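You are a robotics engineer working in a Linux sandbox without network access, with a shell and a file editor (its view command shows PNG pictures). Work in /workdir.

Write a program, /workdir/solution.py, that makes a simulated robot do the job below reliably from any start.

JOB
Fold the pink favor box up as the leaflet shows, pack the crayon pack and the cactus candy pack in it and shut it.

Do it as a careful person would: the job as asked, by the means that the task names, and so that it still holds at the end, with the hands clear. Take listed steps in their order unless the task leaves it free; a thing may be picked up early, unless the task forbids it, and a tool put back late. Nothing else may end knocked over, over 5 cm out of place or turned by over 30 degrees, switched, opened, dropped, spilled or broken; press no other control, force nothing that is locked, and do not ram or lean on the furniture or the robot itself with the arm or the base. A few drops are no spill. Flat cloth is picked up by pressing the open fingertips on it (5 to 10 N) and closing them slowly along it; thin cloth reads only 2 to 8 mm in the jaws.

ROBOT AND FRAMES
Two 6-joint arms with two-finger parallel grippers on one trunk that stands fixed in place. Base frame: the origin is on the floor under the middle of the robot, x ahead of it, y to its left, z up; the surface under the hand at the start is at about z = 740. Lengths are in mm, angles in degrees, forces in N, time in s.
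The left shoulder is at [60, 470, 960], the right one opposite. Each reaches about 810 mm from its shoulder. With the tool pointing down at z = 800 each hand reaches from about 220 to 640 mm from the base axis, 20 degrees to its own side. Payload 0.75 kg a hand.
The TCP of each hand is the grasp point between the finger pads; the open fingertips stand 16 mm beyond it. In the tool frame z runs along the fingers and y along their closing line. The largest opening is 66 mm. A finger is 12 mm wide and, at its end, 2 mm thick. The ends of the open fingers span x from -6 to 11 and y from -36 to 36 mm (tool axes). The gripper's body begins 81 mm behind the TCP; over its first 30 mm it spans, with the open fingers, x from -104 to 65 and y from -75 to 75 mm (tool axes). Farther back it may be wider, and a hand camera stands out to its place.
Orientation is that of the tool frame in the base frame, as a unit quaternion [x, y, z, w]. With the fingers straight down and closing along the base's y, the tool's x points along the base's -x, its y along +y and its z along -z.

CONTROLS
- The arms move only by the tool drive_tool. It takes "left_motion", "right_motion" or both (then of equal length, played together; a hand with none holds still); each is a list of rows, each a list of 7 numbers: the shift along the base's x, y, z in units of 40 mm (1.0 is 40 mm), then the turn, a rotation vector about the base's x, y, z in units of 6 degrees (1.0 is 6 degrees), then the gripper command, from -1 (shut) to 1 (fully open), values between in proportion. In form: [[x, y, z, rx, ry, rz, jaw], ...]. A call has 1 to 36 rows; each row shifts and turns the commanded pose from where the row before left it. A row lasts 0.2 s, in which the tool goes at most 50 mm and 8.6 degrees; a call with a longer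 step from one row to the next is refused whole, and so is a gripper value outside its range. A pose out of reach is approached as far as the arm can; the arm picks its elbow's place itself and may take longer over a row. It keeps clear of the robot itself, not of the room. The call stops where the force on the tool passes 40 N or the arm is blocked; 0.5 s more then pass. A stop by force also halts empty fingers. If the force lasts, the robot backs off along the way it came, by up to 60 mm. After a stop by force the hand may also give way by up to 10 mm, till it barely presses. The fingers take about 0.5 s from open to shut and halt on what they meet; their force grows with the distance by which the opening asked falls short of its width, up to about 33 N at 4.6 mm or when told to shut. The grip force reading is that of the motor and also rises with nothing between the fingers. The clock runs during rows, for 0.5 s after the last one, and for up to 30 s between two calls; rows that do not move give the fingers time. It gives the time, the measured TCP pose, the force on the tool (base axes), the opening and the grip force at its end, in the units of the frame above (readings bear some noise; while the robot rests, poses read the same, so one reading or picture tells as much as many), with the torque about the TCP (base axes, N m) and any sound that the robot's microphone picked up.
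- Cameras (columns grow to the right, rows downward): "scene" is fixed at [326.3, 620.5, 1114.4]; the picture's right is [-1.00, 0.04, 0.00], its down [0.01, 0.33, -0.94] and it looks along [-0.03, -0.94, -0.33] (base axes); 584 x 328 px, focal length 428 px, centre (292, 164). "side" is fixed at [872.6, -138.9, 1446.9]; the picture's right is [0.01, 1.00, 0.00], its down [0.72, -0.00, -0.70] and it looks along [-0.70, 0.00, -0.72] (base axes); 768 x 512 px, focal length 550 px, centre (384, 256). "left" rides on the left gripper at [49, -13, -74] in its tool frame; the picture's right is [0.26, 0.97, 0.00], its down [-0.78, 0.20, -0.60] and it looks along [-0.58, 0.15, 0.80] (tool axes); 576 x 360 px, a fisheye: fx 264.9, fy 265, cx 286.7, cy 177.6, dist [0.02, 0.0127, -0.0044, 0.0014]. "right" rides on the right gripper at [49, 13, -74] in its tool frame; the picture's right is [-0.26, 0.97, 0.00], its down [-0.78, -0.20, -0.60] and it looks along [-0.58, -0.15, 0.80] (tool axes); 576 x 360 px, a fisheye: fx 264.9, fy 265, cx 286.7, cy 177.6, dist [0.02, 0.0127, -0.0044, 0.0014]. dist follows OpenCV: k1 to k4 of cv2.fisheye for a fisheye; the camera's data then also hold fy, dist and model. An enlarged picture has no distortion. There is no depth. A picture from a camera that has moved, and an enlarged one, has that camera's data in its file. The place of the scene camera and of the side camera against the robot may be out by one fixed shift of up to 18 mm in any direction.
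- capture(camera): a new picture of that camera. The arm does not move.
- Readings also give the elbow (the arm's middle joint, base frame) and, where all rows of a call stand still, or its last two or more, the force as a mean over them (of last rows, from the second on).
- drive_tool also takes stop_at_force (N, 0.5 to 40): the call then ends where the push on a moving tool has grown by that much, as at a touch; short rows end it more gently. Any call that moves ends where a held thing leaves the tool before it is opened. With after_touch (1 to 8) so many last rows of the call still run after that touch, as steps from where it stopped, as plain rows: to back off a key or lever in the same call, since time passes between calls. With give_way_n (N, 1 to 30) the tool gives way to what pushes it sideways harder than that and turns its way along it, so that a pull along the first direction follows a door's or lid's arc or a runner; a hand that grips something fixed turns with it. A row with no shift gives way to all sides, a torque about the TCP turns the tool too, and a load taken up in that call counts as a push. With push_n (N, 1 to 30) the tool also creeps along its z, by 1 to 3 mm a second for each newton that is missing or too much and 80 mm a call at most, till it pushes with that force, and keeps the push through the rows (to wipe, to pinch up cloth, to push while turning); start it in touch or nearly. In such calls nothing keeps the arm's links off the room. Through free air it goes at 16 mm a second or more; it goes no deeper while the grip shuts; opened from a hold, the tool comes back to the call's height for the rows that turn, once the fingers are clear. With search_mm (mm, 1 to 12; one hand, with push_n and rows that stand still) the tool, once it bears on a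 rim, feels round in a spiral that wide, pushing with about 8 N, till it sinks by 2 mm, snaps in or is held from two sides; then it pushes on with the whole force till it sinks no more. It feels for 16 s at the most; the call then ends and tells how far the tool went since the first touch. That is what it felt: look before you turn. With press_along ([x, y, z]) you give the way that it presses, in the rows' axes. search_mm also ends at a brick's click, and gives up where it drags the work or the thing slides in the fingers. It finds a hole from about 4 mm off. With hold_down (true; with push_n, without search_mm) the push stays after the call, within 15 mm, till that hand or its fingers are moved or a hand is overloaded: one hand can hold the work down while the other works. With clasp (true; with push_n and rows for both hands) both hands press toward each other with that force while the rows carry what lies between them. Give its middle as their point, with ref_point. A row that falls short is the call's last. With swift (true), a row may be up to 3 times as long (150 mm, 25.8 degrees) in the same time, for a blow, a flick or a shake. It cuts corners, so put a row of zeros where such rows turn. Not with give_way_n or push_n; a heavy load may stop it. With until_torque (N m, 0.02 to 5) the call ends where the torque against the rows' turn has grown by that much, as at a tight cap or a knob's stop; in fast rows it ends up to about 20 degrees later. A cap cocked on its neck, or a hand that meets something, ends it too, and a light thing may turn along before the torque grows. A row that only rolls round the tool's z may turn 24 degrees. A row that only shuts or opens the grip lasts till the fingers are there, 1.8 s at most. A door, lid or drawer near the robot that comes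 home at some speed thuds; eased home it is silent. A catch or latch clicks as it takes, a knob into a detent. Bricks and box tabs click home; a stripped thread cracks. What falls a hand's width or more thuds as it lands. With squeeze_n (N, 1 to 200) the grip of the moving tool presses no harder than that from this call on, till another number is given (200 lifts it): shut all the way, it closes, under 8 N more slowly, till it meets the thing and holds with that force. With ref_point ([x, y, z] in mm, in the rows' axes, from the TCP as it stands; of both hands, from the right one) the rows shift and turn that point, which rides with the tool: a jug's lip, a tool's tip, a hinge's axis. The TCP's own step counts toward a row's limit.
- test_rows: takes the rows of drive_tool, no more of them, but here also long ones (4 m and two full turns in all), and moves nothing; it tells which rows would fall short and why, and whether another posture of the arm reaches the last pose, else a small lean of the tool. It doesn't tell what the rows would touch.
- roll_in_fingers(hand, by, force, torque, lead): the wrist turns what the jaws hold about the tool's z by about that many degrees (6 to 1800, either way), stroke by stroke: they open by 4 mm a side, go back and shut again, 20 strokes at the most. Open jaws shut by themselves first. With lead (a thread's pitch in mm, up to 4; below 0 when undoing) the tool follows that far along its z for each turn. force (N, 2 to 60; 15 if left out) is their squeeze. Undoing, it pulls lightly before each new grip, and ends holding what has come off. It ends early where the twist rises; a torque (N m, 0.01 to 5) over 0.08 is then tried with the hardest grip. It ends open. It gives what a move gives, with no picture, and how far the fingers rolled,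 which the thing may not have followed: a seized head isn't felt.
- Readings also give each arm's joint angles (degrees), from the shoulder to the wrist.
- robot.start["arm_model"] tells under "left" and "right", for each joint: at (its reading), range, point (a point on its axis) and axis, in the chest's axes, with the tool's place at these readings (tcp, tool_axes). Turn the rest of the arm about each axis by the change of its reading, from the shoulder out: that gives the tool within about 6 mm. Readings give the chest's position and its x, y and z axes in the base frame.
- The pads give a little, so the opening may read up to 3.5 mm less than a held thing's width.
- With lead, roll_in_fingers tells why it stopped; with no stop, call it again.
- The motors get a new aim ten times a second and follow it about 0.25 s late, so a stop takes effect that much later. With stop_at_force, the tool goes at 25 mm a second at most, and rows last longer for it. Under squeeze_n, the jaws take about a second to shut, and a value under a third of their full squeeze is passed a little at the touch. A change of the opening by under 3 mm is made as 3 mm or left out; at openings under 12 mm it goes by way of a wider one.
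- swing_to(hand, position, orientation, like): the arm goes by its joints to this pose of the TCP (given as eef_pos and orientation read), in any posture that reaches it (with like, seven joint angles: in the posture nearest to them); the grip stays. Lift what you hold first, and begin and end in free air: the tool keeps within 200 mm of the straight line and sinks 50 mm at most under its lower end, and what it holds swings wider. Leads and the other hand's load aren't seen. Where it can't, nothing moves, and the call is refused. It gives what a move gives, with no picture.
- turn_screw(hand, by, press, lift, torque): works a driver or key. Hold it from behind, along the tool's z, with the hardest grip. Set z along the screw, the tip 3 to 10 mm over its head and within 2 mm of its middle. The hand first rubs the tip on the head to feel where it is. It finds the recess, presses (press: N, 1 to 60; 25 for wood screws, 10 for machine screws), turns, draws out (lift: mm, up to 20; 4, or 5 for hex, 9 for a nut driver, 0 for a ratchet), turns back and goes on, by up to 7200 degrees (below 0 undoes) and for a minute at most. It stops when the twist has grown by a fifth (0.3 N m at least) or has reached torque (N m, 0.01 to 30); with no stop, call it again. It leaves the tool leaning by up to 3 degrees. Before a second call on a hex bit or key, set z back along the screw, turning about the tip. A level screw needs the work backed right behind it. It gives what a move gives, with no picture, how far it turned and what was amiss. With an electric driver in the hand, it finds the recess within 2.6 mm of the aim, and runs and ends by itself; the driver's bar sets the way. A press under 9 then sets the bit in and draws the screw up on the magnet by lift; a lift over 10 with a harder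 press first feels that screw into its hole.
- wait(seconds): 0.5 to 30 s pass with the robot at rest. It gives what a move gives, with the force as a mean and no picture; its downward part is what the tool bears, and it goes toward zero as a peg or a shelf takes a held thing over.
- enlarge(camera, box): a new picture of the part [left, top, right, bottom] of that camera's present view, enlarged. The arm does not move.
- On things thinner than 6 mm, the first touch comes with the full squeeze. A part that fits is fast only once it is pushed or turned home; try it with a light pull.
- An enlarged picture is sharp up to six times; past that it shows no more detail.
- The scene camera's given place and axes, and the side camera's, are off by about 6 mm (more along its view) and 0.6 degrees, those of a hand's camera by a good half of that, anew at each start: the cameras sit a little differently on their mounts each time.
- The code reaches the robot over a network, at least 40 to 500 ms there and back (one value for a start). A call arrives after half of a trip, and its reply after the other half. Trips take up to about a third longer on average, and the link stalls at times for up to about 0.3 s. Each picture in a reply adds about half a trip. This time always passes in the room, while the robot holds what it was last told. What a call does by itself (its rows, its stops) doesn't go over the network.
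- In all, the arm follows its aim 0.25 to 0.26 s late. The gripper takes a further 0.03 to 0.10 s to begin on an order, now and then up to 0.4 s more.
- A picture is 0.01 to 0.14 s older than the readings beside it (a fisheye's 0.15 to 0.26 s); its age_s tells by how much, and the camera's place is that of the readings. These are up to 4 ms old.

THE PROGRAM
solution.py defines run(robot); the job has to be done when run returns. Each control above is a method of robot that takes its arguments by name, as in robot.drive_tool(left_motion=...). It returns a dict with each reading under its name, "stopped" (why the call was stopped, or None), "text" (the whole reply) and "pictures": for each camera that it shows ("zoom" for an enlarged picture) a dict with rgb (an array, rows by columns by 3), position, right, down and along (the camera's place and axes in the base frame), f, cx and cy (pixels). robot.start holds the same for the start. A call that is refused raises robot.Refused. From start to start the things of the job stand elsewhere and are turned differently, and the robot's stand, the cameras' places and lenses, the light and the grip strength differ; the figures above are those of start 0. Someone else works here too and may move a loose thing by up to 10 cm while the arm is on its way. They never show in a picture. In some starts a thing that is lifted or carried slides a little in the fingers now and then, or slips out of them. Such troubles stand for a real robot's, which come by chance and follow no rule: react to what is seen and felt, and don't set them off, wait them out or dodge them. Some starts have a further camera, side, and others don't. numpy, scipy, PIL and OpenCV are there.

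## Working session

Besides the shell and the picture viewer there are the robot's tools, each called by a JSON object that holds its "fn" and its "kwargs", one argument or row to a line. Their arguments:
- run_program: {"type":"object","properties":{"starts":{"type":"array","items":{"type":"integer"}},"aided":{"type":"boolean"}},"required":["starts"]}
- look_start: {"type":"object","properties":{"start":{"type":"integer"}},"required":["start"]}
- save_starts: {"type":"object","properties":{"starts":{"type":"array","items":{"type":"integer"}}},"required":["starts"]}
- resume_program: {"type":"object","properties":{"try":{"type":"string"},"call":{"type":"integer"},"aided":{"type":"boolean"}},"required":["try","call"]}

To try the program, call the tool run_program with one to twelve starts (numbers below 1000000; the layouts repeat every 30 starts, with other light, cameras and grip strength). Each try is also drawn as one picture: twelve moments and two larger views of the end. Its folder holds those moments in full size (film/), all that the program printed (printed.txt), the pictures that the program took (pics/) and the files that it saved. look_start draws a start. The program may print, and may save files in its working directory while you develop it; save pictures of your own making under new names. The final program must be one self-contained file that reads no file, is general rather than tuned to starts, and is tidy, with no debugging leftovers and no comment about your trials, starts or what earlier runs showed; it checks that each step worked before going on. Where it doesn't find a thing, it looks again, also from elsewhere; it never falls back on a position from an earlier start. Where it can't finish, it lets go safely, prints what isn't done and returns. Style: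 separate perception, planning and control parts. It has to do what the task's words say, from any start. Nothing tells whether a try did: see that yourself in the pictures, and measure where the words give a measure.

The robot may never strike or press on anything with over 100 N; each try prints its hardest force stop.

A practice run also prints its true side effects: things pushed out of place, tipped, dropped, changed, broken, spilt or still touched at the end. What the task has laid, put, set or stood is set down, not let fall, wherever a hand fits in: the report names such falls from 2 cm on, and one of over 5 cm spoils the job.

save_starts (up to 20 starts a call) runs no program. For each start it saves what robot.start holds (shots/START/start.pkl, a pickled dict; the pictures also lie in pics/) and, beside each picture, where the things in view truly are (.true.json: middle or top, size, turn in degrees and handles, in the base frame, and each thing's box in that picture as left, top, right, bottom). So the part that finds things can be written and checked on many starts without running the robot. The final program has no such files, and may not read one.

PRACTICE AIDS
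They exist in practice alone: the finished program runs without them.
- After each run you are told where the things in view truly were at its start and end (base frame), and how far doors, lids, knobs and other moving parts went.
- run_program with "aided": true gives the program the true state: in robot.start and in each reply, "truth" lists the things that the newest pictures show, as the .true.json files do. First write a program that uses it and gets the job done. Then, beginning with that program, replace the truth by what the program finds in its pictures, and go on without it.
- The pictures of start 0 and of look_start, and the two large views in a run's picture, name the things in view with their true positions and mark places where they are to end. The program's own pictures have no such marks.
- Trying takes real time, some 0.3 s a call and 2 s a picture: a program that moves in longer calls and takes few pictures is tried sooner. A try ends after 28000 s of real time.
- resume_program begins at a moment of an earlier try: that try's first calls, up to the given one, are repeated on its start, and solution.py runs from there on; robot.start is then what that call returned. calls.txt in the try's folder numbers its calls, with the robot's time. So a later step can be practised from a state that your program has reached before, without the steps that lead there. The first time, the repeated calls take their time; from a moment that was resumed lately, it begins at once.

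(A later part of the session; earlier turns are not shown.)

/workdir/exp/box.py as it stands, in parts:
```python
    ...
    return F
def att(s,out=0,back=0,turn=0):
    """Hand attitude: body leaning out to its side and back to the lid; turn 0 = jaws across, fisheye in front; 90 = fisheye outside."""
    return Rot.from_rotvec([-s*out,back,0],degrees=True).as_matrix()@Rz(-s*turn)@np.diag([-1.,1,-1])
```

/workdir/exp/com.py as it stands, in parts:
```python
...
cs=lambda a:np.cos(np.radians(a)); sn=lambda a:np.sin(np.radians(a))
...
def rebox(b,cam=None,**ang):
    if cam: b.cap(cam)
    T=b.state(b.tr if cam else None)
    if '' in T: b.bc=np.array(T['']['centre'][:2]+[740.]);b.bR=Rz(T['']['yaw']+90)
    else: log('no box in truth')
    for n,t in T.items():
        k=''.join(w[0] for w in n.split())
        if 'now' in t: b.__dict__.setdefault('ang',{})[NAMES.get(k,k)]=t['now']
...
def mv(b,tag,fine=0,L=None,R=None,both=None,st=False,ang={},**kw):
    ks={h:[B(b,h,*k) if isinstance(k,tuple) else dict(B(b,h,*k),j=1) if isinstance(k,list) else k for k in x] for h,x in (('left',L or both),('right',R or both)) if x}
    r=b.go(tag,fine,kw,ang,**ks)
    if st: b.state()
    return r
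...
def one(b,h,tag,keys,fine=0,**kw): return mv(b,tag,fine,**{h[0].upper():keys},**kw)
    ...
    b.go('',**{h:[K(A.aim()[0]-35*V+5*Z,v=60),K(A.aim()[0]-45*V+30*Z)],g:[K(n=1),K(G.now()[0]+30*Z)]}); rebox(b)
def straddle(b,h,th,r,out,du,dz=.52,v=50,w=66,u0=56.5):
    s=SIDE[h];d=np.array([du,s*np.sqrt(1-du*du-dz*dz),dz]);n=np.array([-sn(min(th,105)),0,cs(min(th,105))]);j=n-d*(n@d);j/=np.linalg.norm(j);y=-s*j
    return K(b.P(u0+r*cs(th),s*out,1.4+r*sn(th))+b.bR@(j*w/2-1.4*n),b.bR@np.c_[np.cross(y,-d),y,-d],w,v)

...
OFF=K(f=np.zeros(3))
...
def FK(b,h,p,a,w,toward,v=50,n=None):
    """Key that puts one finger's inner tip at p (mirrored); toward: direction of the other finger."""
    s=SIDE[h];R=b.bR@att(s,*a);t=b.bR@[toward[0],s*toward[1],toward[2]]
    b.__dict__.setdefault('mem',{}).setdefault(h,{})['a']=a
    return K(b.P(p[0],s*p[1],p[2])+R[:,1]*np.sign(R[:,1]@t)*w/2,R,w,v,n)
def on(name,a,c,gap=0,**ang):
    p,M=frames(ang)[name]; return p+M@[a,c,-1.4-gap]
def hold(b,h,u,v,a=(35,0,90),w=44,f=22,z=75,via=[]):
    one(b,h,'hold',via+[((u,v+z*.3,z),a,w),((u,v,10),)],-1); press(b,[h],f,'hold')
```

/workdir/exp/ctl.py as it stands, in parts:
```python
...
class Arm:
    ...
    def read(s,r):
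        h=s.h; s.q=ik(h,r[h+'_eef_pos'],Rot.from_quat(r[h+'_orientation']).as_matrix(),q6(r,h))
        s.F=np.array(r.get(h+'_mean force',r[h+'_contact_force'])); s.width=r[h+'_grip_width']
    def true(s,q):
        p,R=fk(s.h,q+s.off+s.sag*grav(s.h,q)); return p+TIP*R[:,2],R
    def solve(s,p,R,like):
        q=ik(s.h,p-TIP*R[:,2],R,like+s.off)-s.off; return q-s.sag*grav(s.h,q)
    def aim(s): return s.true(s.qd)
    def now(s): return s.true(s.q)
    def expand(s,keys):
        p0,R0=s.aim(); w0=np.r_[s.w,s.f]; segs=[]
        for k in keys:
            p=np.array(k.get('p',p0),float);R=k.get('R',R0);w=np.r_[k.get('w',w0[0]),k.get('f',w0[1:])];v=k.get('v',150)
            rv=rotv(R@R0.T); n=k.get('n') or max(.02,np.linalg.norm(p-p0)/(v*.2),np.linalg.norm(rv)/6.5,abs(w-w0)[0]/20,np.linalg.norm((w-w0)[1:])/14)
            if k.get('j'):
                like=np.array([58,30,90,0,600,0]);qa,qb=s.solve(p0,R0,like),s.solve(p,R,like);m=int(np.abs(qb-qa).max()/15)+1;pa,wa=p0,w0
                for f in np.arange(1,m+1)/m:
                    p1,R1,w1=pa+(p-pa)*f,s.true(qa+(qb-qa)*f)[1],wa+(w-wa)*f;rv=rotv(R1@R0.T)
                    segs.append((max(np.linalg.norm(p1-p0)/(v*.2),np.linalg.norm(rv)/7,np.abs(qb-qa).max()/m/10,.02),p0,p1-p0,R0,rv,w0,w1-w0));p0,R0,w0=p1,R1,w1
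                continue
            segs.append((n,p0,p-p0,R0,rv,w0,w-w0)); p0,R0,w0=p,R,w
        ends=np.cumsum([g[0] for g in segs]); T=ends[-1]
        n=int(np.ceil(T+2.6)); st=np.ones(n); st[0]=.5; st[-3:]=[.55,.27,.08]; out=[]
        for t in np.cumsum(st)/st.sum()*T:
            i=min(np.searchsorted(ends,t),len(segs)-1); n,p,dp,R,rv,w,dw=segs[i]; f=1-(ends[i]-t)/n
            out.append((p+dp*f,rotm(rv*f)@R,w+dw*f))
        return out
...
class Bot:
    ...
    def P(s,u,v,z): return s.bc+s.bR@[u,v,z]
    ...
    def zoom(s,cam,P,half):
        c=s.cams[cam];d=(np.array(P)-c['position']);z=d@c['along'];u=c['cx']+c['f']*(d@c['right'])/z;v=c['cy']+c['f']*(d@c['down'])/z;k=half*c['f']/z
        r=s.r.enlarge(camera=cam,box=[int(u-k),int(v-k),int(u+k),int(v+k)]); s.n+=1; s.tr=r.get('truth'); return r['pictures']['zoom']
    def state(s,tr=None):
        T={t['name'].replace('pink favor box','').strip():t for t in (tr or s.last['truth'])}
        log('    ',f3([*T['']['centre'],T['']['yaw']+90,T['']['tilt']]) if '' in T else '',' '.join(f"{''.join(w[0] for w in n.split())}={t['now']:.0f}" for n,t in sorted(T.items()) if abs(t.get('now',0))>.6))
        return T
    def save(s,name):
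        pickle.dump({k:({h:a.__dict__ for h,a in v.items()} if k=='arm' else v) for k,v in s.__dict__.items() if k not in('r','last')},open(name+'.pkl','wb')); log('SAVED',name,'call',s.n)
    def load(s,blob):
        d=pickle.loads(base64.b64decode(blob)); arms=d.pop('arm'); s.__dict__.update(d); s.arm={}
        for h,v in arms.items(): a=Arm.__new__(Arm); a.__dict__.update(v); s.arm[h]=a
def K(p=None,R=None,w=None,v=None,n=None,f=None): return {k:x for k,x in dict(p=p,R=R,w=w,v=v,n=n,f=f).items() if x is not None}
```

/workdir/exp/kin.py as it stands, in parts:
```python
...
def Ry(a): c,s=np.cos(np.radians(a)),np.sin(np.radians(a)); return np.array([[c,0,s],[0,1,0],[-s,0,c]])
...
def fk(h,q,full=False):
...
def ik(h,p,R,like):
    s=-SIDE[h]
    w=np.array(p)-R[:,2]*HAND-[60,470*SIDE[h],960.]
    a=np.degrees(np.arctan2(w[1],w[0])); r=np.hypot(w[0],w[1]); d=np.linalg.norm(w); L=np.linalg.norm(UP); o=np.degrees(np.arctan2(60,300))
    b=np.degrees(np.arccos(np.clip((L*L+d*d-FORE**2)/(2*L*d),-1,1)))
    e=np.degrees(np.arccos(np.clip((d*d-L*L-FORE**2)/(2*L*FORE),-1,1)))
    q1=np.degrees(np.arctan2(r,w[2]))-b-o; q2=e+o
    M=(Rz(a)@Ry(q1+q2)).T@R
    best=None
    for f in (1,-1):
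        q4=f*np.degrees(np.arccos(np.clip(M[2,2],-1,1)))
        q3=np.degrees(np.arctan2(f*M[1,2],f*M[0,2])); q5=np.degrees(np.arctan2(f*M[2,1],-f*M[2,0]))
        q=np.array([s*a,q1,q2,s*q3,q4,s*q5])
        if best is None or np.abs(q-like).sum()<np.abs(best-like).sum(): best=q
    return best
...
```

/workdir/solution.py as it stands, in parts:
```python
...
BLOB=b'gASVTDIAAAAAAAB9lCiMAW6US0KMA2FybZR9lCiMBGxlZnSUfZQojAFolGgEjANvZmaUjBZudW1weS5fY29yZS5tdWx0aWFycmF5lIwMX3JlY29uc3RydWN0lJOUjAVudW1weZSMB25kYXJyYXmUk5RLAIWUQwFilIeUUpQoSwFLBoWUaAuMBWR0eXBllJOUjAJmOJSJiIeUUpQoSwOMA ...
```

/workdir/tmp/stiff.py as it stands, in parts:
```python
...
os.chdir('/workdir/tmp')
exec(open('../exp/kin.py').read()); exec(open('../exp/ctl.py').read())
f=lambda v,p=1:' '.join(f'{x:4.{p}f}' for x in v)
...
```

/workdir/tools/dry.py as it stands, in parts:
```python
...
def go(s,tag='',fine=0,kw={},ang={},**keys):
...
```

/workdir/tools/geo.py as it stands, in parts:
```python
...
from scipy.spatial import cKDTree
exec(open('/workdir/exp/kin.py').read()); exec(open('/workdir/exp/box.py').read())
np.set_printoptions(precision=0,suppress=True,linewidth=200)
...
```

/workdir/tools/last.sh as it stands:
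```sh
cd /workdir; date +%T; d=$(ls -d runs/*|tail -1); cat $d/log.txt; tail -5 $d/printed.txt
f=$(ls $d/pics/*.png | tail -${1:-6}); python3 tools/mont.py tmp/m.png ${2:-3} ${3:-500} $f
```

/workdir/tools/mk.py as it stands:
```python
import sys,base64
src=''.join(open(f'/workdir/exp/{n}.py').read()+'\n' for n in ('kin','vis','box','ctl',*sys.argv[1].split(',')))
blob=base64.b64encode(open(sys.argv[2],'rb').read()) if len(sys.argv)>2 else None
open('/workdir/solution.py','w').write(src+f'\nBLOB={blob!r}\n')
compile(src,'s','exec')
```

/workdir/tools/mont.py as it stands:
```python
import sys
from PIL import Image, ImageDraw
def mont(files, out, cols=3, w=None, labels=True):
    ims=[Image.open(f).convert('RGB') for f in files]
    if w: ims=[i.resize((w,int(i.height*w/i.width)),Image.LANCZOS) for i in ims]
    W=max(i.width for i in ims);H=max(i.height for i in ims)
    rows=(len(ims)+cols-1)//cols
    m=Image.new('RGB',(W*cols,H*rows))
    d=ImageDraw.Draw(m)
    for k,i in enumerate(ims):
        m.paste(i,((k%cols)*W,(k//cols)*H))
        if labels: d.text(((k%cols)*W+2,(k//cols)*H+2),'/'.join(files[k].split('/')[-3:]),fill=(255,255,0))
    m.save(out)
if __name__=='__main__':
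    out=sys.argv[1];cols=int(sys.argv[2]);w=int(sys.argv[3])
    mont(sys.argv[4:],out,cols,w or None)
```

{"fn": "resume_program", "kwargs": {
  "try": "030_start19",
  "call": 66,
  "aided": true
}}

```text
start 19: the program ran to its end; ended at 166 s after 13 calls; force stops 0; side effects: favor box is still touched; picture: runs/031_start19/film.png
truly, at the start (base frame, mm): pink favor box middle [346.0, -62.0, 741.0], turned -110.0 degrees; crayon pack middle [344.0, 274.0, 749.0], turned 87.0 degrees; pink favor box inside top [349.0, -63.0, 743.0], turned -110.0 degrees; cactus candy pack middle [588.0, -273.0, 750.0], turned 172.0 degrees; pink favor box left inner wall middle [408.0, 104.0, 741.0], turned to 0.0 degrees (shut 90.0, open 0.0); pink favor box left wall top middle [397.0, 76.0, 741.0], turned to 0.0 degrees (shut 90.0, open 0.0); pink favor box left outer wall middle [386.0, 47.0, 741.0], turned to -0.0 degrees (shut 90.0, open 0.0); pink favor box left front ear middle [307.0, 70.0, 741.0], turned to -0.0 degrees (shut 90.0, open 0.0); pink favor box left back ear middle [462.0, 12.0, 741.0], turned to 0.0 degrees (shut 90.0, open 0.0); pink favor box right outer wall middle [305.0, -170.0, 741.0], turned to -0.0 degrees (shut 90.0, open 0.0); pink favor box right wall top middle [294.0, -199.0, 741.0], turned to 0.0 degrees (shut 90.0, open 0.0); pink favor box right back ear middle [385.0, -194.0, 741.0], turned to 0.0 degrees (shut 90.0, open 0.0); pink favor box right inner wall middle [284.0, -228.0, 741.0], turned to 0.0 degrees (shut 90.0, open 0.0); pink favor box right front ear middle [230.0, -136.0, 741.0], turned to -0.0 degrees (shut 90.0, open 0.0); pink favor box back wall middle [425.0, -91.0, 741.0], turned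 to -0.0 degrees (shut 90.0, open 0.0); pink favor box front wall middle [267.0, -32.0, 741.0], turned to 0.0 degrees (shut 90.0, open 0.0)
truly, at the end (base frame, mm): pink favor box middle [375.0, -6.0, 741.0], turned -94.0 degrees; crayon pack middle [344.0, 274.0, 749.0], turned 87.0 degrees; pink favor box inside top [379.0, -6.0, 743.0], turned -94.0 degrees; cactus candy pack middle [588.0, -273.0, 750.0], turned 172.0 degrees; pink favor box right outer wall middle [367.0, -122.0, 742.0], turned to 0.0 degrees (shut 90.0, open 0.0); pink favor box right back ear middle [444.0, -121.0, 759.0], turned to 0.2 degrees (shut 90.0, open 0.0); pink favor box back wall middle [452.0, -11.0, 759.0], turned to 40.5 degrees (shut 90.0, open 0.0); pink favor box left front ear middle [320.0, 108.0, 767.0], turned to -0.8 degrees (shut 90.0, open 0.0); pink favor box right wall top middle [365.0, -153.0, 742.0], turned to 0.2 degrees (shut 90.0, open 0.0); pink favor box front wall middle [312.0, -2.0, 768.0], turned to 77.5 degrees (shut 90.0, open 0.0); pink favor box right front ear middle [305.0, -111.0, 767.0], turned to -0.8 degrees (shut 90.0, open 0.0); pink favor box right inner wall middle [363.0, -181.0, 750.0], turned to 18.7 degrees (shut 90.0, open 0.0); pink favor box left outer wall middle [382.0, 110.0, 742.0], turned to 0.2 degrees (shut 90.0, open 0.0); pink favor box right lid wing middle [506.0, -111.0, 817.0], turned to 16.0 degrees (shut 90.0, open 0.0); pink favor box lid middle [515.0, -15.0, 812.0], turned to -0.6 degrees (shut 90.0, open 0.0); pink favor box left wall top middle [384.0, 140.0, 742.0], turned to 2.2 degrees (shut 90.0, open 0.0)
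truly, parts that move: pink favor box left inner wall turns from 90 (shut) to 0 (open) degrees: 0 at the start, 0 to 13.4 on the way, 13.4 at the end; pink favor box left wall top turns from 90 (shut) to 0 (open) degrees: 0 at the start, 0 to 2.2 on the way, 2.2 at the end; pink favor box left outer wall turns from 90 (shut) to 0 (open) degrees: -0 at the start, -0 to 2.8 on the way, 0.2 at the end; pink favor box left front ear turns from 90 (shut) to 0 (open) degrees: -0 at the start, -12.2 to 0.1 on the way, -0.8 at the end; pink favor box left back ear turns from 90 (shut) to 0 (open) degrees: 0 at the start, 0 to 0 on the way, 0 at the end; pink favor box right outer wall turns from 90 (shut) to 0 (open) degrees: -0 at the start, -0 to 3.1 on the way, 0 at the end; pink favor box right wall top turns from 90 (shut) to 0 (open) degrees: 0 at the start, -0.4 to 0.2 on the way, 0.2 at the end; pink favor box right back ear turns from 90 (shut) to 0 (open) degrees: 0 at the start, 0 to 0.2 on the way, 0.2 at the end
```

```bash
sh /workdir/tools/last.sh 1 1 700
```

```text
15:03:22
     369,-5,742,-1,0 bw=40 liw=13 lwt=2 riw=19 rlw=16
#67 over l -84,27,46 e 0,1,0 F -5,11,2 w 64.1
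#67 over r 23,-46,11 e -2,-2,-1 F -7,-7,4 w 44.4
#68 hold r 26,-44,6 e 1,-0,1 F 1,-2,24 w 44.4
     369,-5,741,-1,0 bw=40 fw=16 lwt=2 riw=19 rlw=16
#70 down (2.5) l -80,25,12 e 2,-1,1 F -3,8,2 w 64.1
#71 lift l -70,20,14 e -8,-6,2 F -10,9,4 w 64.7
     369,-4,741,-1,0 bw=40 fw=32 lwt=2 riw=19 rlw=16
#72 lift l -64,22,19 e -6,-4,-2 F -5,2,-7 w 64.7
     369,-4,741,-1,0 bw=40 fw=41 lwt=2 riw=19 rlw=16
#73 lift l -51,24,30 e -5,-2,-5 F -4,0,-9 w 64.4
     370,-4,741,-1,0 bw=40 fw=58 lwt=2 riw=19 rlw=16
#74 hook l -42,27,42 e -7,0,-7 F 2,-11,-7 w 50.5
     370,-4,741,-1,0 bw=40 fw=81 lwt=2 riw=19 rlw=16
#75 hook l -22,27,39 e -6,0,-1 F -11,8,3 w 36.5
     370,-4,741,-1,0 bw=40 fw=117 lwt=2 riw=19 rlw=16
#76 hook l -8,24,29 e -5,-3,9 F -16,16,18 w 30.2
     372,-5,741,-2,0 bw=40 fw=139 lfe=-9 lwt=2 rfe=-9 riw=19 rlw=16
#77 hook l -5,20,27 e -5,-7,19 F -20,17,24 w 30.2
     374,-6,741,-4,0 bw=40 fw=141 lfe=-12 lwt=2 rfe=-12 riw=19 rlw=16
#79 back l -53,58,82 e 0,2,-2 F 5,-9,-5 w 44.9
     375,-6,741,-4,0 bw=40 fw=78 lfe=-1 lwt=2 rfe=-1 riw=19 rlw=16
SAVED front call 79
```

```bash
cd /workdir && python3 - <<'E'
s=open('exp/box.py').read()
s=s.replace("def att(s,out=0,back=0,turn=0):","def att(s,out=0,back=0,turn=0,pitch=0):").replace("return Rot.from_rotvec([-s*out","return Ry(pitch)@Rot.from_rotvec([-s*out")
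open('exp/box.py','w').write(s)
E
cat >> exp/com.py <<'E'
def front_ear(b,h,fw):
    a=(25,0,-90 if h=='left' else 90,fw-90);W=lambda r,v,n:tuple(on('front',r,-v,-1.4-n,front=fw));e=h[0]+'fe'
    one(b,h,'fe0',[[W(80,142,-22),a,0]],-1)
    one(b,h,'fe1',[(W(25,116,-22),a,0,80),(W(25,116,2),a,45,50)],st=1,ang={e:50})
    one(b,h,'fe2',[(W(25,50,3),a,45,60)],st=1,ang={e:140})
    one(b,h,'fe3',[(W(25,50,3),a,6,50),K(n=1)],st=1,ang={e:165})
    one(b,h,'fe4',[(W(25,52,6),a,45,50),(W(35,100,8),a,45,70),(W(85,125,8),a,45)],ang={e:85}); rebox(b)
def back_ear(b,h,bw):
    a=(50,0,0,-25);e=h[0]+'be';T=(0,-1,0);P=lambda t,r=36,g=0,v=50:FK(b,h,on('lbe',r,-25,g,back=bw,lbe=t),a,66,T,v)
    b.go('be0',1,**{h:[dict(P(0,75,-55,150),j=1),P(0,66,5,80)]})
    b.go('be1',ang={e:60},**{h:[P(0,38,5),P(30),P(60)]}); b.state()
    b.go('be2',ang={e:120},**{h:[P(90),P(120)]}); b.state()
    b.go('be3',ang={e:165},**{h:[P(150),P(175),P(175,36,-7)]}); b.state()
    b.go('be4',ang={e:85},**{h:[P(150,v=80),P(120,v=80),P(80,v=80),P(70,80,v=120)]}); rebox(b)
E
cat > exp/e18.py <<'E'
def run(robot):
    b=Bot(robot); b.load(BLOB); rebox(b,back=40,front=78,rlw=16,liw=13,riw=19)
    front_ear(b,'left',78); back_ear(b,'left',40)
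    mv(b,'swap',R=[OFF,((25,75,70),),((0,150,90),(25,0,90))],L=[[(25,120,90),(37,0,90),44]])
    hold(b,'left',20,30,(30,0,90)); rebox(b)
    front_ear(b,'right',78); back_ear(b,'right',40)
    mv(b,'swap',L=[OFF,((10,60,90),)]); rebox(b)
    b.save('ears'); b.zoom('side',b.P(0,0,40),200)
E
python3 tools/mk.py com,e18 runs/031_start19/front.pkl && python3 tools/dry.py -v | cut -c1-150
```

```text
fe0 l:50,10,131,39,14,95 l.sing=6
fe1 l:48,24,122,52,12,80 l.sing=1 l.fing/lfe=0
fe2 l:55,29,110,28,14,110 l.sing=4 l.fing/lfe=-1
fe3 l:55,29,110,28,14,110 l.fing/lfe=-1 l.sing=6 l.fing/front=1
fe4 l:48,13,124,32,19,102 l.sing=6
be0 l:27,37,111,108,36,-87 
be1 l:35,33,111,111,31,-83 
be2 l:39,35,107,111,28,-80 
be3 l:40,42,98,110,27,-78 l.fing/back=-1 l.fing/lbe=-1
be4 l:36,24,119,110,30,-82 l.fing/lbe=-1
swap l:32,27,103,53,42,-102 r:37,17,116,35,32,-77 
hold l:44,43,86,42,35,-83 l.fing/lbe=-1
hold l:44,44,86,42,35,-84 l.rail/lbe=5 l.fing/lbe=-1 l.fing/lfe=-0
fe0 r:56,8,135,18,6,-51 r.sing=-2 l.rail/lbe=5 l.fing/lbe=-1 l.fing/lfe=-0
fe1 r:53,22,127,44,3,-79 r.sing=-8 r.rail/plate=5 l.rail/lbe=5 l.fing/lbe=-1 l.fing/lfe=-0
fe2 r:58,28,113,11,8,-42 r.sing=-5 l.rail/lbe=5 l.fing/lbe=-1 r.fing/rfe=-1 l.fing/lfe=-0
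fe3 r:58,28,113,11,8,-42 r.sing=-0 l.rail/lbe=5 r.fing/rfe=-1 l.fing/lbe=-1 l.fing/lfe=-0
fe4 r:53,10,128,18,11,-53 r.sing=-2 l.rail/lbe=5 l.fing/lbe=-1 r.fing/rfe=-1 l.fing/lfe=-0
be0 r:29,33,122,-54,-40,82 r.jump=-170 r.sing=-7 l.rail/lbe=5 l.fing/lbe=-1 l.fing/lfe=-0
be1 r:37,29,121,-50,-34,86 l.rail/lbe=5 l.fing/lbe=-1 l.fing/lfe=-0
be2 r:41,32,115,-49,-30,88 l.rail/lbe=5 l.fing/lbe=-1 l.fing/lfe=-0
be3 r:41,39,107,-51,-30,90 l.rail/lbe=5 r.fing/back=-1 r.fing/rbe=-1 l.fing/lbe=-1 l.fing/lfe=-0
be4 r:39,21,127,-50,-32,88 l.rail/lbe=5 l.fing/lbe=-1 r.fing/rbe=-1 l.fing/lfe=-0
swap l:42,30,93,37,41,-80 l.rail/lbe=5 l.fing/lbe=-1 l.fing/lfe=-0
```

```bash
cd /workdir && sed -i "s/a=(25,0,-90 if h=='left' else 90,fw-90)/a=(8,0,-90,fw-90)/; s/W(80,142,-22)/W(80,128,-22)/; s/W(25,116,/W(25,120,/g; s/W(25,50,3)/W(25,54,3)/g; s/W(25,52,6)/W(25,56,6)/; s/W(35,100,8)/W(35,106,8)/" exp/com.py && sed -i "s/\[(25,120,90),(37,0,90),44\]/[(20,90,100),(20,0,-90),44]/; s/hold(b,'left',20,30,(30,0,90))/hold(b,'left',20,15,(20,0,-90),z=90)/" exp/e18.py && python3 tools/mk.py com,e18 runs/031_start19/front.pkl && python3 tools/dry.py -v | cut -c1-150
```

```text
fe0 l:58,15,118,-7,33,147 
fe1 l:55,26,113,-7,27,144 l.fing/lfe=-1
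fe2 l:60,33,98,-8,35,149 l.fing/lfe=-1
fe3 l:60,33,98,-8,35,149 l.fing/lfe=-1 l.fing/front=1
fe4 l:55,17,113,-5,36,142 l.fing/lfe=1
be0 l:27,37,111,108,36,-87 
be1 l:35,33,111,111,31,-83 
be2 l:39,35,107,111,28,-80 
be3 l:40,42,98,110,27,-78 l.fing/back=-1 l.fing/lbe=-1
be4 l:36,24,119,110,30,-82 l.fing/lbe=-1
swap l:42,29,89,22,49,112 r:37,17,116,35,32,-77 
hold l:48,47,75,22,44,118 
hold l:48,48,75,22,43,117 
fe0 r:62,14,120,-12,31,163 
fe1 r:58,24,116,-12,25,161 r.fing/rfe=-1 r.rail/plate=7
fe2 r:62,32,100,-11,33,162 r.fing/rfe=-1
fe3 r:62,32,100,-11,33,162 r.fing/rfe=-1 r.fing/front=1
fe4 r:59,15,116,-10,34,158 r.fing/rfe=1
be0 r:29,33,122,-54,-40,82 r.jump=-40 r.sing=-3
be1 r:37,29,121,-50,-34,86 
be2 r:41,32,115,-49,-30,88 
be3 r:41,39,107,-51,-30,90 r.fing/back=-1 r.fing/rbe=-1
be4 r:39,21,127,-50,-32,88 r.fing/rbe=-1
swap l:45,32,86,21,49,116 
```

```bash
cd /workdir && python3 - <<'E'
s=open('exp/ctl.py').read()
s=s.replace("s.true(qa+(qb-qa)*f)[1]","s.posed(pa+(p-pa)*f,qa+(qb-qa)*f)")
s=s.replace("    def aim(s):","""    def posed(s,p,q):
        for _ in range(4):
            t=s.true(q)[0];ax,pts=fk(s.h,q,True)[2:];J=np.cross(ax[:3],t-pts[:3]).T
            q=q+np.r_[np.degrees(np.linalg.solve(J.T@J+400*np.eye(3),J.T@(p-t))),0,0,0]
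        return s.true(q)[1]
    def aim(s):""")
open('exp/ctl.py','w').write(s)
E
python3 tools/mk.py com,e18 runs/031_start19/front.pkl && python3 tools/dry.py -v | cut -c1-150 | tail -7
```

```text
fe4 r:59,15,116,-10,34,158 r.fing/rfe=1
be0 r:29,33,122,-54,-40,82 r.jump=-38 r.sing=-5
be1 r:37,29,121,-50,-34,86 
be2 r:41,32,115,-49,-30,88 
be3 r:41,39,107,-51,-30,90 r.fing/back=-1 r.fing/rbe=-1
be4 r:39,21,127,-50,-32,88 r.fing/rbe=-1
swap l:45,32,86,21,49,116 
```

```bash
cd /workdir && python3 - <<'E'
s=open('exp/kin.py').read()
s=s.replace("        if best is None or np.abs(q-like)","        if like[4]>500: return q\n        if best is None or np.abs(q-like)")
open('exp/kin.py','w').write(s)
E
python3 tools/mk.py com,e18 runs/031_start19/front.pkl && python3 tools/dry.py -v | cut -c1-150 | tail -7
```

```text
fe4 r:59,15,116,-10,34,158 r.fing/rfe=1
be0 r:29,33,122,126,33,-98 
be1 r:37,29,121,130,26,-94 
be2 r:41,32,115,131,23,-92 
be3 r:41,39,107,130,22,-90 r.fing/back=-1 r.fing/rbe=-1
be4 r:39,21,127,130,24,-92 r.fing/rbe=-1
swap l:45,32,86,21,49,116 
```

{"fn": "resume_program", "kwargs": {
  "try": "031_start19",
  "call": 79,
  "aided": true
}}

```text
start 19: the program ran to its end; ended at 241 s after 28 calls; force stops 0; side effects: none; picture: runs/032_start19/film.png
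truly, at the start (base frame, mm): pink favor box middle [346.0, -62.0, 741.0], turned -110.0 degrees; crayon pack middle [344.0, 274.0, 749.0], turned 87.0 degrees; pink favor box inside top [349.0, -63.0, 743.0], turned -110.0 degrees; cactus candy pack middle [588.0, -273.0, 750.0], turned 172.0 degrees; pink favor box left inner wall middle [408.0, 104.0, 741.0], turned to 0.0 degrees (shut 90.0, open 0.0); pink favor box left wall top middle [397.0, 76.0, 741.0], turned to 0.0 degrees (shut 90.0, open 0.0); pink favor box left outer wall middle [386.0, 47.0, 741.0], turned to -0.0 degrees (shut 90.0, open 0.0); pink favor box left front ear middle [307.0, 70.0, 741.0], turned to -0.0 degrees (shut 90.0, open 0.0); pink favor box left back ear middle [462.0, 12.0, 741.0], turned to 0.0 degrees (shut 90.0, open 0.0); pink favor box right outer wall middle [305.0, -170.0, 741.0], turned to -0.0 degrees (shut 90.0, open 0.0); pink favor box right wall top middle [294.0, -199.0, 741.0], turned to 0.0 degrees (shut 90.0, open 0.0); pink favor box right back ear middle [385.0, -194.0, 741.0], turned to 0.0 degrees (shut 90.0, open 0.0); pink favor box right inner wall middle [284.0, -228.0, 741.0], turned to 0.0 degrees (shut 90.0, open 0.0); pink favor box right front ear middle [230.0, -136.0, 741.0], turned to -0.0 degrees (shut 90.0, open 0.0); pink favor box back wall middle [425.0, -91.0, 741.0], turned to -0.0 degrees (shut 90.0, open 0.0); pink favor box front wall middle [267.0, -32.0, 741.0], turned to 0.0 degrees (shut 90.0, open 0.0)
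truly, at the end (base frame, mm): pink favor box middle [383.0, -3.0, 742.0], turned -94.0 degrees; crayon pack middle [344.0, 274.0, 749.0], turned 87.0 degrees; pink favor box inside top [387.0, -3.0, 743.0], turned -94.0 degrees; cactus candy pack middle [588.0, -273.0, 750.0], turned 172.0 degrees; pink favor box left back ear middle [454.0, 77.0, 776.0], turned to 89.7 degrees (shut 90.0, open 0.0); pink favor box right front ear middle [336.0, -84.0, 774.0], turned to 91.4 degrees (shut 90.0, open 0.0); pink favor box right outer wall middle [375.0, -119.0, 742.0], turned to 0.0 degrees (shut 90.0, open 0.0); pink favor box right wall top middle [373.0, -149.0, 742.0], turned to 0.3 degrees (shut 90.0, open 0.0); pink favor box right back ear middle [454.0, -118.0, 756.0], turned to 0.6 degrees (shut 90.0, open 0.0); pink favor box left front ear middle [329.0, 111.0, 767.0], turned to 6.6 degrees (shut 90.0, open 0.0); pink favor box left outer wall middle [391.0, 113.0, 742.0], turned to 0.1 degrees (shut 90.0, open 0.0); pink favor box right inner wall middle [371.0, -178.0, 750.0], turned to 18.7 degrees (shut 90.0, open 0.0); pink favor box front wall middle [318.0, 1.0, 767.0], turned to 71.6 degrees (shut 90.0, open 0.0); pink favor box left wall top middle [393.0, 144.0, 742.0], turned to 3.1 degrees (shut 90.0, open 0.0); pink favor box back wall middle [463.0, -8.0, 756.0], turned to 32.3 degrees (shut 90.0, open 0.0); pink favor box right lid wing middle [524.0, -109.0, 805.0], turned to 16.0 degrees (shut 90.0, open 0.0)
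truly, parts that move: pink favor box left inner wall turns from 90 (shut) to 0 (open) degrees: 0 at the start, 0 to 13.4 on the way, 13.4 at the end; pink favor box left wall top turns from 90 (shut) to 0 (open) degrees: 0 at the start, 0 to 3.2 on the way, 3.1 at the end; pink favor box left outer wall turns from 90 (shut) to 0 (open) degrees: -0 at the start, -1.6 to 0.2 on the way, 0.1 at the end; pink favor box left front ear turns from 90 (shut) to 0 (open) degrees: -0 at the start, -12.2 to 19.5 on the way, 6.6 at the end; pink favor box left back ear turns from 90 (shut) to 0 (open) degrees: 0 at the start, 0 to 172 on the way, 89.7 at the end; pink favor box right outer wall turns from 90 (shut) to 0 (open) degrees: -0 at the start, -0 to 0.9 on the way, 0 at the end; pink favor box right wall top turns from 90 (shut) to 0 (open) degrees: 0 at the start, 0 to 0.3 on the way, 0.3 at the end; pink favor box right back ear turns from 90 (shut) to 0 (open) degrees: 0 at the start, 0 to 0.6 on the way, 0.6 at the end
```

```bash
sh /workdir/tools/last.sh 1 1 700
```

```text
15:15:00
     375,-6,741,-4,0 bw=40 fw=78 lfe=-1 lwt=2 rfe=-1 riw=19 rlw=16
#80 fe0 l -95,130,75 e 0,2,0 F 6,-8,-5 w 0.0
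#81 fe1 l -64,122,24 e -4,2,-2 F -11,9,2 w 43.5
     375,-6,742,-4,0 bw=40 fw=100 lfe=20 liw=13 low=-2 lwt=2 rfe=-1 riw=19 rlw=16
#82 fe2 l -61,56,26 e -2,2,-0 F -7,10,4 w 43.8
     378,-6,742,-5,0 bw=40 fw=118 lfe=3 lwt=3 rfe=-1 riw=19 rlw=16 row=1
#83 fe3 l -60,55,27 e -1,1,1 F -4,5,3 w 6.7
     378,-6,741,-5,0 bw=40 fw=95 lfe=4 lwt=3 rfe=-1 riw=19 rlw=16 row=1
#84 fe4 l -66,126,86 e 1,1,-0 F 6,-9,-4 w 44.9
     379,-6,741,-6,0 bw=40 fw=78 lfe=7 liw=13 lwt=3 rfe=-1 riw=19 rlw=16 row=1
#86 be0 (2.0) l 73,130,38 e 3,-0,2 F -8,3,4 w 66.1
#87 be1 l 47,84,62 e 1,1,-2 F 10,-2,-7 w 66.1
     379,-6,741,-6,0 bw=41 fw=78 lbe=55 lfe=7 liw=13 lwt=3 rfe=-1 row=1
#88 be2 l 46,48,66 e 1,1,1 F -7,7,4 w 66.1
     379,-6,741,-6,0 bw=40 fw=78 lbe=110 lwt=3 rfe=-1 riw=19 row=1
#89 be3 l 66,27,39 e -1,-1,1 F -9,5,5 w 65.8
     379,-6,741,-6,0 bw=28 fw=78 lbe=172 lwt=3 rfe=-1 riw=19 row=1
#90 be4 l 15,92,97 e -2,-1,-1 F 8,-5,-7 w 66.1
     379,-6,741,-6,0 bw=32 fw=78 lbe=90 lfe=7 liw=13 lwt=3 rfe=-1 riw=19 row=1
#91 swap l 20,92,100 e -0,2,-0 F -9,7,1 w 42.9
#91 swap r 1,-149,92 e 1,1,2 F 5,6,-5 w 44.4
#92 hold l 19,17,11 e -1,2,1 F -8,9,3 w 42.9
#93 hold l 16,17,-4 e -4,2,-8 F 3,-5,15 w 42.9
#94 hold l 17,16,-4 e -3,1,0 F 2,-3,23 w 42.9
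     379,-6,741,-6,0 bw=32 fw=78 lbe=90 lfe=7 lwt=3 rfe=-1 riw=19 row=1
#95 fe0 r -91,-126,82 e 3,2,7 F 1,0,1 w 0.0
#96 fe1 r -65,-123,23 e -5,-3,-4 F -7,-10,1 w 45.5
     380,-6,741,-6,0 bw=32 fw=95 lbe=90 lfe=7 lwt=3 rfe=27 riw=19
#97 fe2 r -57,-58,25 e 2,-4,-2 F -3,-12,2 w 46.1
     384,-3,741,-5,0 bw=33 fw=75 lbe=90 lfe=7 lwt=3 rfe=141 riw=19
#98 fe3 r -58,-57,25 e 1,-3,-2 F -3,-10,3 w 6.4
     384,-3,741,-5,0 bw=33 fw=76 lbe=90 lfe=7 lwt=3 rfe=172 riw=19
#99 fe4 r -64,-123,89 e 2,2,3 F 4,10,-4 w 45.2
     384,-3,741,-5,0 bw=33 fw=72 lbe=90 lfe=7 lwt=3 rfe=91 riw=19
#101 be0 (2.3) r 69,-130,36 e -0,-0,0 F -3,-1,-5 w 66.1
#102 be1 r 46,-83,64 e 1,-0,0 F 4,2,-7 w 66.1
     384,-2,741,-4,0 bw=33 fw=72 lbe=90 lfe=7 lwt=3 rfe=91 riw=19 rlw=16
#103 be2 r 45,-49,63 e 1,-2,-2 F -5,-8,4 w 66.1
     384,-2,741,-4,0 bw=33 fw=72 lbe=90 lfe=7 lwt=3 rfe=91 rlw=16
#104 be3 r 65,-27,39 e -2,1,0 F -7,-6,7 w 65.8
     384,-2,741,-4,0 bw=31 fw=72 lbe=90 lfe=7 lwt=3 rfe=91 rlw=16
#105 be4 r 18,-91,98 e 1,1,0 F 6,6,-8 w 66.1
     384,-2,741,-4,0 bw=32 fw=72 lbe=90 lfe=7 lwt=3 rfe=91 riw=19
#106 swap l 9,61,87 e -1,1,-3 F 10,-9,-4 w 42.9
     383,-3,742,-4,0 bw=32 fw=72 lbe=90 lfe=7 lwt=3 rfe=91 riw=19 rlw=16
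SAVED ears call 106
```

```bash
cd /workdir && python3 - <<'E'
s=open('exp/com.py').read()
s=s.replace("w=66,u0=56.5):","w=66,u0=56.5,roll=None):").replace("n=np.array([-sn(min(th,105)),0,cs(min(th,105))])","roll=roll or min(th,105);n=np.array([-sn(roll),0,cs(roll)])")
a=s.index("def front_ear")
s=s[:a]+'''def front_ear(b,h,fw):
    a=(8,0,-90,-12);W=lambda r,v,n:tuple(on('front',r,-v,-1.4-n,front=fw));e=h[0]+'fe'
    one(b,h,'fe0',[[W(80,128,-20),a,0]],-1)
    one(b,h,'fe1',[(W(18,120,-20),a,0,80),(W(22,116,12),a,56,50)],st=1,ang={e:50})
    one(b,h,'fe2',[(W(22,85,10),a,52,60),(W(22,54,6),a,42,60)],st=1,ang={e:140})
    one(b,h,'fe3',[(W(22,54,8),a,6,50),K(n=1)],st=1,ang={e:165})
    one(b,h,'fe4',[(W(22,56,22),a,40,50),(W(35,106,22),a,45,70),(W(90,125,20),a,45)],ang={e:90}); rebox(b)
def back_ear(b,h,bw):
    a=(50,0,0,-20);e=h[0]+'be';T=(0,-1,0);P=lambda t,r=36,g=0,v=50:FK(b,h,on('lbe',r,-28,g,back=bw,lbe=t),a,66,T,v)
    b.go('be0',1,**{h:[dict(P(0,75,-55,150),j=1),P(0,66,7,80)]})
    b.go('be1',ang={e:60},**{h:[P(0,38,7),P(30),P(60)]}); b.state()
    b.go('be3',ang={e:165},**{h:[P(90),P(120),P(150),P(175),P(175,36,-5)]}); b.state()
    b.go('be4',ang={e:90},**{h:[P(150,v=80),P(120,v=80),P(80,v=80),P(70,80,v=120)]}); rebox(b)
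'''
open('exp/com.py','w').write(s)
E
cat > exp/e19.py <<'E'
def run(robot):
    b=Bot(robot); b.load(BLOB); rebox(b,back=32,front=72,rlw=16,liw=13,riw=19,lbe=90,rfe=90)
    S=lambda *a,**k:straddle(b,'right',*a,**k);H=(20,0,-90)
    mv(b,'swap',L=[((-60,128,90),)],R=[[(20,60,100),H,44]])
    hold(b,'right',20,15,H,z=90); rebox(b)
    front_ear(b,'left',74)
    mv(b,'swap',R=[OFF,((20,45,90),),((0,150,100),)],L=[[(-25,70,100),H,24]])
    hold(b,'left',-25,10,H,24,z=90); rebox(b)
    back_ear(b,'right',32)
    b.go('in',-1,right=[dict(S(60,90,170,.4,.5,v=150),j=1),S(24,68,160,.4,.45,v=120),S(24,68,70,.4,.45,v=80)]); rebox(b)
    b.go('raise',right=[S(60,52,70,.45,.42),S(98,36,70,.45,.42)],ang=dict(back=88)); b.state()
    k=S(95,36,58,0,.42,w=6,roll=100);k['w']=0
    b.go('grip',right=[S(98,36,66,.3,.42,w=40),S(98,36,58,0,.42,w=30),k,K(n=2),K(f=-15*Z)],ang=dict(back=88,rbe=170)); b.state()
    mv(b,'free',-1,L=[OFF,((-25,40,90),),((-25,170,100),)]); rebox(b)
    b.save('held'); b.zoom('scene',b.P(0,0,60),200)
    a=(50,0,0);T=(0,-1,0);P=lambda t,r=95,v=60:FK(b,'left',(15,88.3+r*cs(t),max(5,1.4+r*sn(t))),a,66,T,v)
    b.go('s0',1,left=[dict(P(25,140,150),j=1),P(0,128,80)])
    b.go('s1',left=[P(0,92,40),P(15),P(30)],ang=dict(low=25)); b.state()
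    a=(45,0,0,-20)
    b.go('s2',left=[P(50),P(70)],ang=dict(low=62)); b.state()
    a=(45,0,0,-45)
    b.go('s3',left=[P(90),P(108)],ang=dict(low=95)); b.state()
    b.go('s4',left=[P(80,v=90),P(55,v=90),P(45,150,120)],ang=dict(low=48)); rebox(b)
    b.save('side'); b.zoom('scene',b.P(0,0,60),200)
E
python3 tools/mk.py com,e19 runs/032_start19/ears.pkl && python3 tools/dry.py -v | cut -c1-170
```

```text
swap l:44,18,112,26,39,109 r:45,30,89,19,44,126 
hold r:48,45,80,20,37,127 
hold r:48,46,80,21,36,127 
fe0 l:57,16,118,-7,32,146 
fe1 l:53,27,110,-6,28,141 l.fing/lfe=-1
fe2 l:59,33,98,-7,34,147 l.fing/lfe=-1
fe3 l:59,33,97,-7,35,147 l.fing/lfe=-1 l.fing/front=-1
fe4 l:53,16,111,-5,37,139 l.fing/front=-1 l.fing/lfe=-1
swap l:46,26,94,22,46,116 r:38,17,110,24,37,114 
hold l:51,43,84,23,39,119 
hold l:51,44,83,23,38,119 
be0 r:27,35,117,114,32,-84 
be1 r:35,31,115,114,26,-76 
be3 r:39,40,102,113,22,-71 r.fing/rbe=-1 r.fing/back=0
be4 r:36,22,121,111,24,-71 r.fing/rbe=1
in r:24,59,65,69,71,-55 r.rail/rlw=4
raise r:26,51,88,75,68,-133 r.rail/rlw=2 l.rail/lid=8
grip r:30,45,104,108,47,-158 r.eye/riw=5 r.fing/rlw=-1 r.fing/rbe=-1 r.fing/back=-1 r.fing/lid=-1
free l:35,17,110,26,43,101 r.fing/rlw=-1 r.fing/back=-1 r.eye/riw=6 r.fing/lid=-1 r.fing/rbe=0
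s0 l:17,35,114,78,48,-53 r.fing/rlw=-1 r.fing/back=-1 r.eye/riw=6 r.fing/lid=-1 r.fing/rbe=0
s1 l:24,30,111,76,47,-42 r.fing/rlw=-1 r.fing/back=-1 r.eye/riw=6 r.fing/lid=-1 l.fing/liw=-0
s2 l:36,20,117,89,26,-57 r.fing/rlw=-1 r.fing/back=-1 r.eye/riw=6 r.fing/lid=-1 l.fing/liw=-0
s3 l:50,25,120,166,24,-138 r.fing/rlw=-1 r.fing/back=-1 r.eye/riw=6 r.fing/lid=-1 l.fing/liw=-0
s4 l:31,13,138,139,35,-127 r.fing/rlw=-1 r.fing/back=-1 r.eye/riw=6 r.fing/lid=-1 r.fing/rbe=0
```

{"fn": "resume_program", "kwargs": {
  "try": "032_start19",
  "call": 106,
  "aided": true
}}

```text
start 19: the program ran to its end; ended at 315 s after 28 calls; force stops 0; side effects: favor box back is still touched; favor box right back ear is still touched; picture: runs/033_start19/film.png
truly, at the start (base frame, mm): pink favor box middle [346.0, -62.0, 741.0], turned -110.0 degrees; crayon pack middle [344.0, 274.0, 749.0], turned 87.0 degrees; pink favor box inside top [349.0, -63.0, 743.0], turned -110.0 degrees; cactus candy pack middle [588.0, -273.0, 750.0], turned 172.0 degrees; pink favor box left inner wall middle [408.0, 104.0, 741.0], turned to 0.0 degrees (shut 90.0, open 0.0); pink favor box left wall top middle [397.0, 76.0, 741.0], turned to 0.0 degrees (shut 90.0, open 0.0); pink favor box left outer wall middle [386.0, 47.0, 741.0], turned to -0.0 degrees (shut 90.0, open 0.0); pink favor box left front ear middle [307.0, 70.0, 741.0], turned to -0.0 degrees (shut 90.0, open 0.0); pink favor box left back ear middle [462.0, 12.0, 741.0], turned to 0.0 degrees (shut 90.0, open 0.0); pink favor box right outer wall middle [305.0, -170.0, 741.0], turned to -0.0 degrees (shut 90.0, open 0.0); pink favor box right wall top middle [294.0, -199.0, 741.0], turned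 to 0.0 degrees (shut 90.0, open 0.0); pink favor box right back ear middle [385.0, -194.0, 741.0], turned to 0.0 degrees (shut 90.0, open 0.0); pink favor box right inner wall middle [284.0, -228.0, 741.0], turned to 0.0 degrees (shut 90.0, open 0.0); pink favor box right front ear middle [230.0, -136.0, 741.0], turned to -0.0 degrees (shut 90.0, open 0.0); pink favor box back wall middle [425.0, -91.0, 741.0], turned to -0.0 degrees (shut 90.0, open 0.0); pink favor box front wall middle [267.0, -32.0, 741.0], turned to 0.0 degrees (shut 90.0, open 0.0)
truly, at the end (base frame, mm): pink favor box middle [384.0, -4.0, 741.0], turned -95.0 degrees; crayon pack middle [344.0, 274.0, 749.0], turned 87.0 degrees; pink favor box inside top [388.0, -4.0, 743.0], turned -95.0 degrees; cactus candy pack middle [588.0, -273.0, 750.0], turned 172.0 degrees; pink favor box right back ear middle [431.0, -68.0, 768.0], turned to 172.0 degrees (shut 90.0, open 0.0); pink favor box right lid wing middle [425.0, -104.0, 853.0], turned to 13.0 degrees (shut 90.0, open 0.0); pink favor box left inner wall middle [395.0, 141.0, 808.0], turned to 14.6 degrees (shut 90.0, open 0.0); pink favor box back wall middle [439.0, -8.0, 769.0], turned to 92.4 degrees (shut 90.0, open 0.0); pink favor box right outer wall middle [375.0, -119.0, 742.0], turned to 0.0 degrees (shut 90.0, open 0.0); pink favor box right front ear middle [338.0, -85.0, 773.0], turned to 91.3 degrees (shut 90.0, open 0.0); pink favor box right wall top middle [372.0, -150.0, 742.0], turned to 0.3 degrees (shut 90.0, open 0.0); pink favor box lid middle [437.0, -8.0, 851.0], turned to -1.5 degrees (shut 90.0, open 0.0); pink favor box left wall top middle [394.0, 126.0, 782.0], turned to 3.6 degrees (shut 90.0, open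 0.0); pink favor box left lid wing middle [445.0, 89.0, 853.0], turned to -1.4 degrees (shut 90.0, open 0.0); pink favor box right inner wall middle [370.0, -179.0, 750.0], turned to 18.7 degrees (shut 90.0, open 0.0); pink favor box left outer wall middle [392.0, 104.0, 761.0], turned to 43.6 degrees (shut 90.0, open 0.0)
truly, parts that move: pink favor box left inner wall turns from 90 (shut) to 0 (open) degrees: 0 at the start, 0 to 28.6 on the way, 14.6 at the end; pink favor box left wall top turns from 90 (shut) to 0 (open) degrees: 0 at the start, 0 to 12.4 on the way, 3.6 at the end; pink favor box left outer wall turns from 90 (shut) to 0 (open) degrees: -0 at the start, -1.6 to 90.5 on the way, 43.6 at the end; pink favor box left front ear turns from 90 (shut) to 0 (open) degrees: -0 at the start, -0.8 to 172 on the way, 91.4 at the end; pink favor box left back ear turns from 90 (shut) to 0 (open) degrees: 0 at the start, 0 to 172 on the way, 89.7 at the end; pink favor box right outer wall turns from 90 (shut) to 0 (open) degrees: -0 at the start, -0 to 0.9 on the way, 0 at the end; pink favor box right wall top turns from 90 (shut) to 0 (open) degrees: 0 at the start, 0 to 0.3 on the way, 0.3 at the end; pink favor box right back ear turns from 90 (shut) to 0 (open) degrees: 0 at the start, 0 to 172 on the way, 172 at the end
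```

```bash
sh /workdir/tools/last.sh 2 2 600
```

```text
15:41:00
     383,-3,742,-4,0 bw=32 fw=72 lbe=90 lfe=7 lwt=3 rfe=91 riw=19 rlw=16
#107 swap l -60,130,91 e 0,2,1 F 6,-6,-3 w 42.9
#107 swap r 21,-62,99 e 1,-2,-1 F -8,-10,-0 w 42.9
#108 hold r 20,-18,8 e 0,-3,-2 F -8,-9,4 w 42.9
#109 hold r 18,-15,0 e -2,-0,-3 F 4,8,17 w 42.9
     383,-3,741,-4,0 bw=32 fw=72 lbe=90 lfe=7 liw=13 lwt=3 rfe=91
#110 fe0 l -98,129,74 e -0,1,1 F 6,-8,-4 w 0.0
#111 fe1 l -53,118,25 e -2,2,-1 F -8,7,2 w 54.5
     383,-3,741,-4,0 bw=32 fw=92 lbe=90 lfe=51 liw=13 lwt=3 rfe=91
#112 fe2 l -56,57,25 e 0,3,1 F -6,10,4 w 41.8
     383,-3,741,-4,0 bw=32 fw=75 lbe=90 lfe=140 liw=13 lwt=3 rfe=91
#113 fe3 l -58,56,24 e -4,2,-1 F -8,9,5 w 6.7
     384,-3,741,-4,0 bw=32 fw=81 lbe=90 lfe=172 liw=13 lwt=3 rfe=91
#114 fe4 l -62,127,93 e 0,2,-0 F 7,-8,-4 w 43.5
     384,-4,741,-4,0 bw=32 fw=76 lbe=90 lfe=92 liw=13 lwt=3 rfe=91
#115 swap l -25,72,98 e -0,1,-2 F -8,6,0 w 25.5
#115 swap r 2,-148,102 e 2,2,2 F 7,7,-5 w 42.9
#116 hold l -24,11,11 e 1,1,1 F -8,9,3 w 25.5
#117 hold l -29,11,-3 e -4,1,-7 F 9,-11,16 w 25.5
#118 hold l -29,11,-4 e -4,1,-0 F 2,-3,24 w 25.5
     384,-3,741,-4,0 bw=32 fw=76 lbe=90 lfe=92 liw=13 lwt=3 rfe=91 riw=19
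#120 be0 (2.9) r 78,-129,34 e 2,0,1 F -2,-1,-5 w 64.1
#121 be1 r 58,-85,63 e 3,-2,-2 F 1,-2,-6 w 64.1
     384,-4,741,-4,0 bw=38 fw=76 lbe=90 lfe=92 rbe=50 rfe=91 riw=19 rlw=16
#122 be3 r 71,-28,41 e -1,-0,1 F -8,-7,7 w 63.8
     384,-4,741,-4,0 bw=19 fw=76 lbe=90 lfe=92 lwt=3 rbe=172 rfe=91 rlw=16
#123 be4 r 33,-92,103 e 1,1,-0 F 7,7,-7 w 64.1
     384,-4,741,-4,0 bw=30 fw=76 lbe=90 lfe=92 lwt=3 rbe=91 rfe=91 riw=19 rlw=16
#124 in r 101,-64,53 e -1,-1,-2 F -13,-7,5 w 64.1
     384,-4,741,-4,0 bw=30 fw=76 lbe=90 lfe=92 lwt=3 rbe=91 rfe=91 rlw=16
#125 raise r 31,-86,43 e 7,-1,3 F 15,6,-7 w 64.4
     384,-4,741,-4,0 bw=85 fw=76 lbe=90 lfe=92 rbe=91 rfe=91 riw=19 rlw=16
#126 grip r 51,-61,34 e -1,-3,-3 F -6,-5,20 w 5.2
     384,-4,741,-5,0 bw=92 fw=76 lbe=90 lfe=91 rbe=172 rfe=91 riw=19 rlw=13
#127 free l -27,171,98 e -2,1,-2 F 10,-6,-3 w 25.5
     384,-4,741,-5,0 bw=92 lfe=91 liw=13 lwt=3 rbe=172 rfe=91 riw=19 rlw=13
SAVED held call 127
#129 s0 l 14,194,32 e -1,-1,1 F -7,1,4 w 65.5
#130 s1 l 14,150,71 e -1,1,-3 F 1,0,-7 w 65.8
     384,-4,742,-5,0 bw=92 lbe=90 liw=21 low=19 lwt=9 rbe=172 rfe=91 rlw=13
#131 s2 l 7,99,111 e 0,2,-2 F 0,3,-6 w 65.8
     384,-4,741,-5,0 bw=92 lbe=90 liw=24 low=55 lwt=10 rbe=172 rfe=91 rlw=13
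#132 s3 l -0,40,107 e 1,4,-1 F -6,10,4 w 65.8
     384,-4,741,-5,0 bw=92 lfe=91 liw=29 llw=-5 low=90 lwt=12 l=-2 rbe=172 rfe=91 rlw=13
#133 s4 l -3,170,124 e -1,-1,-0 F 7,-5,-7 w 65.5
     384,-4,741,-5,0 bw=92 liw=15 llw=-1 low=44 lwt=4 l=-2 rbe=172 rfe=91 riw=19 rlw=13
SAVED side call 133
```

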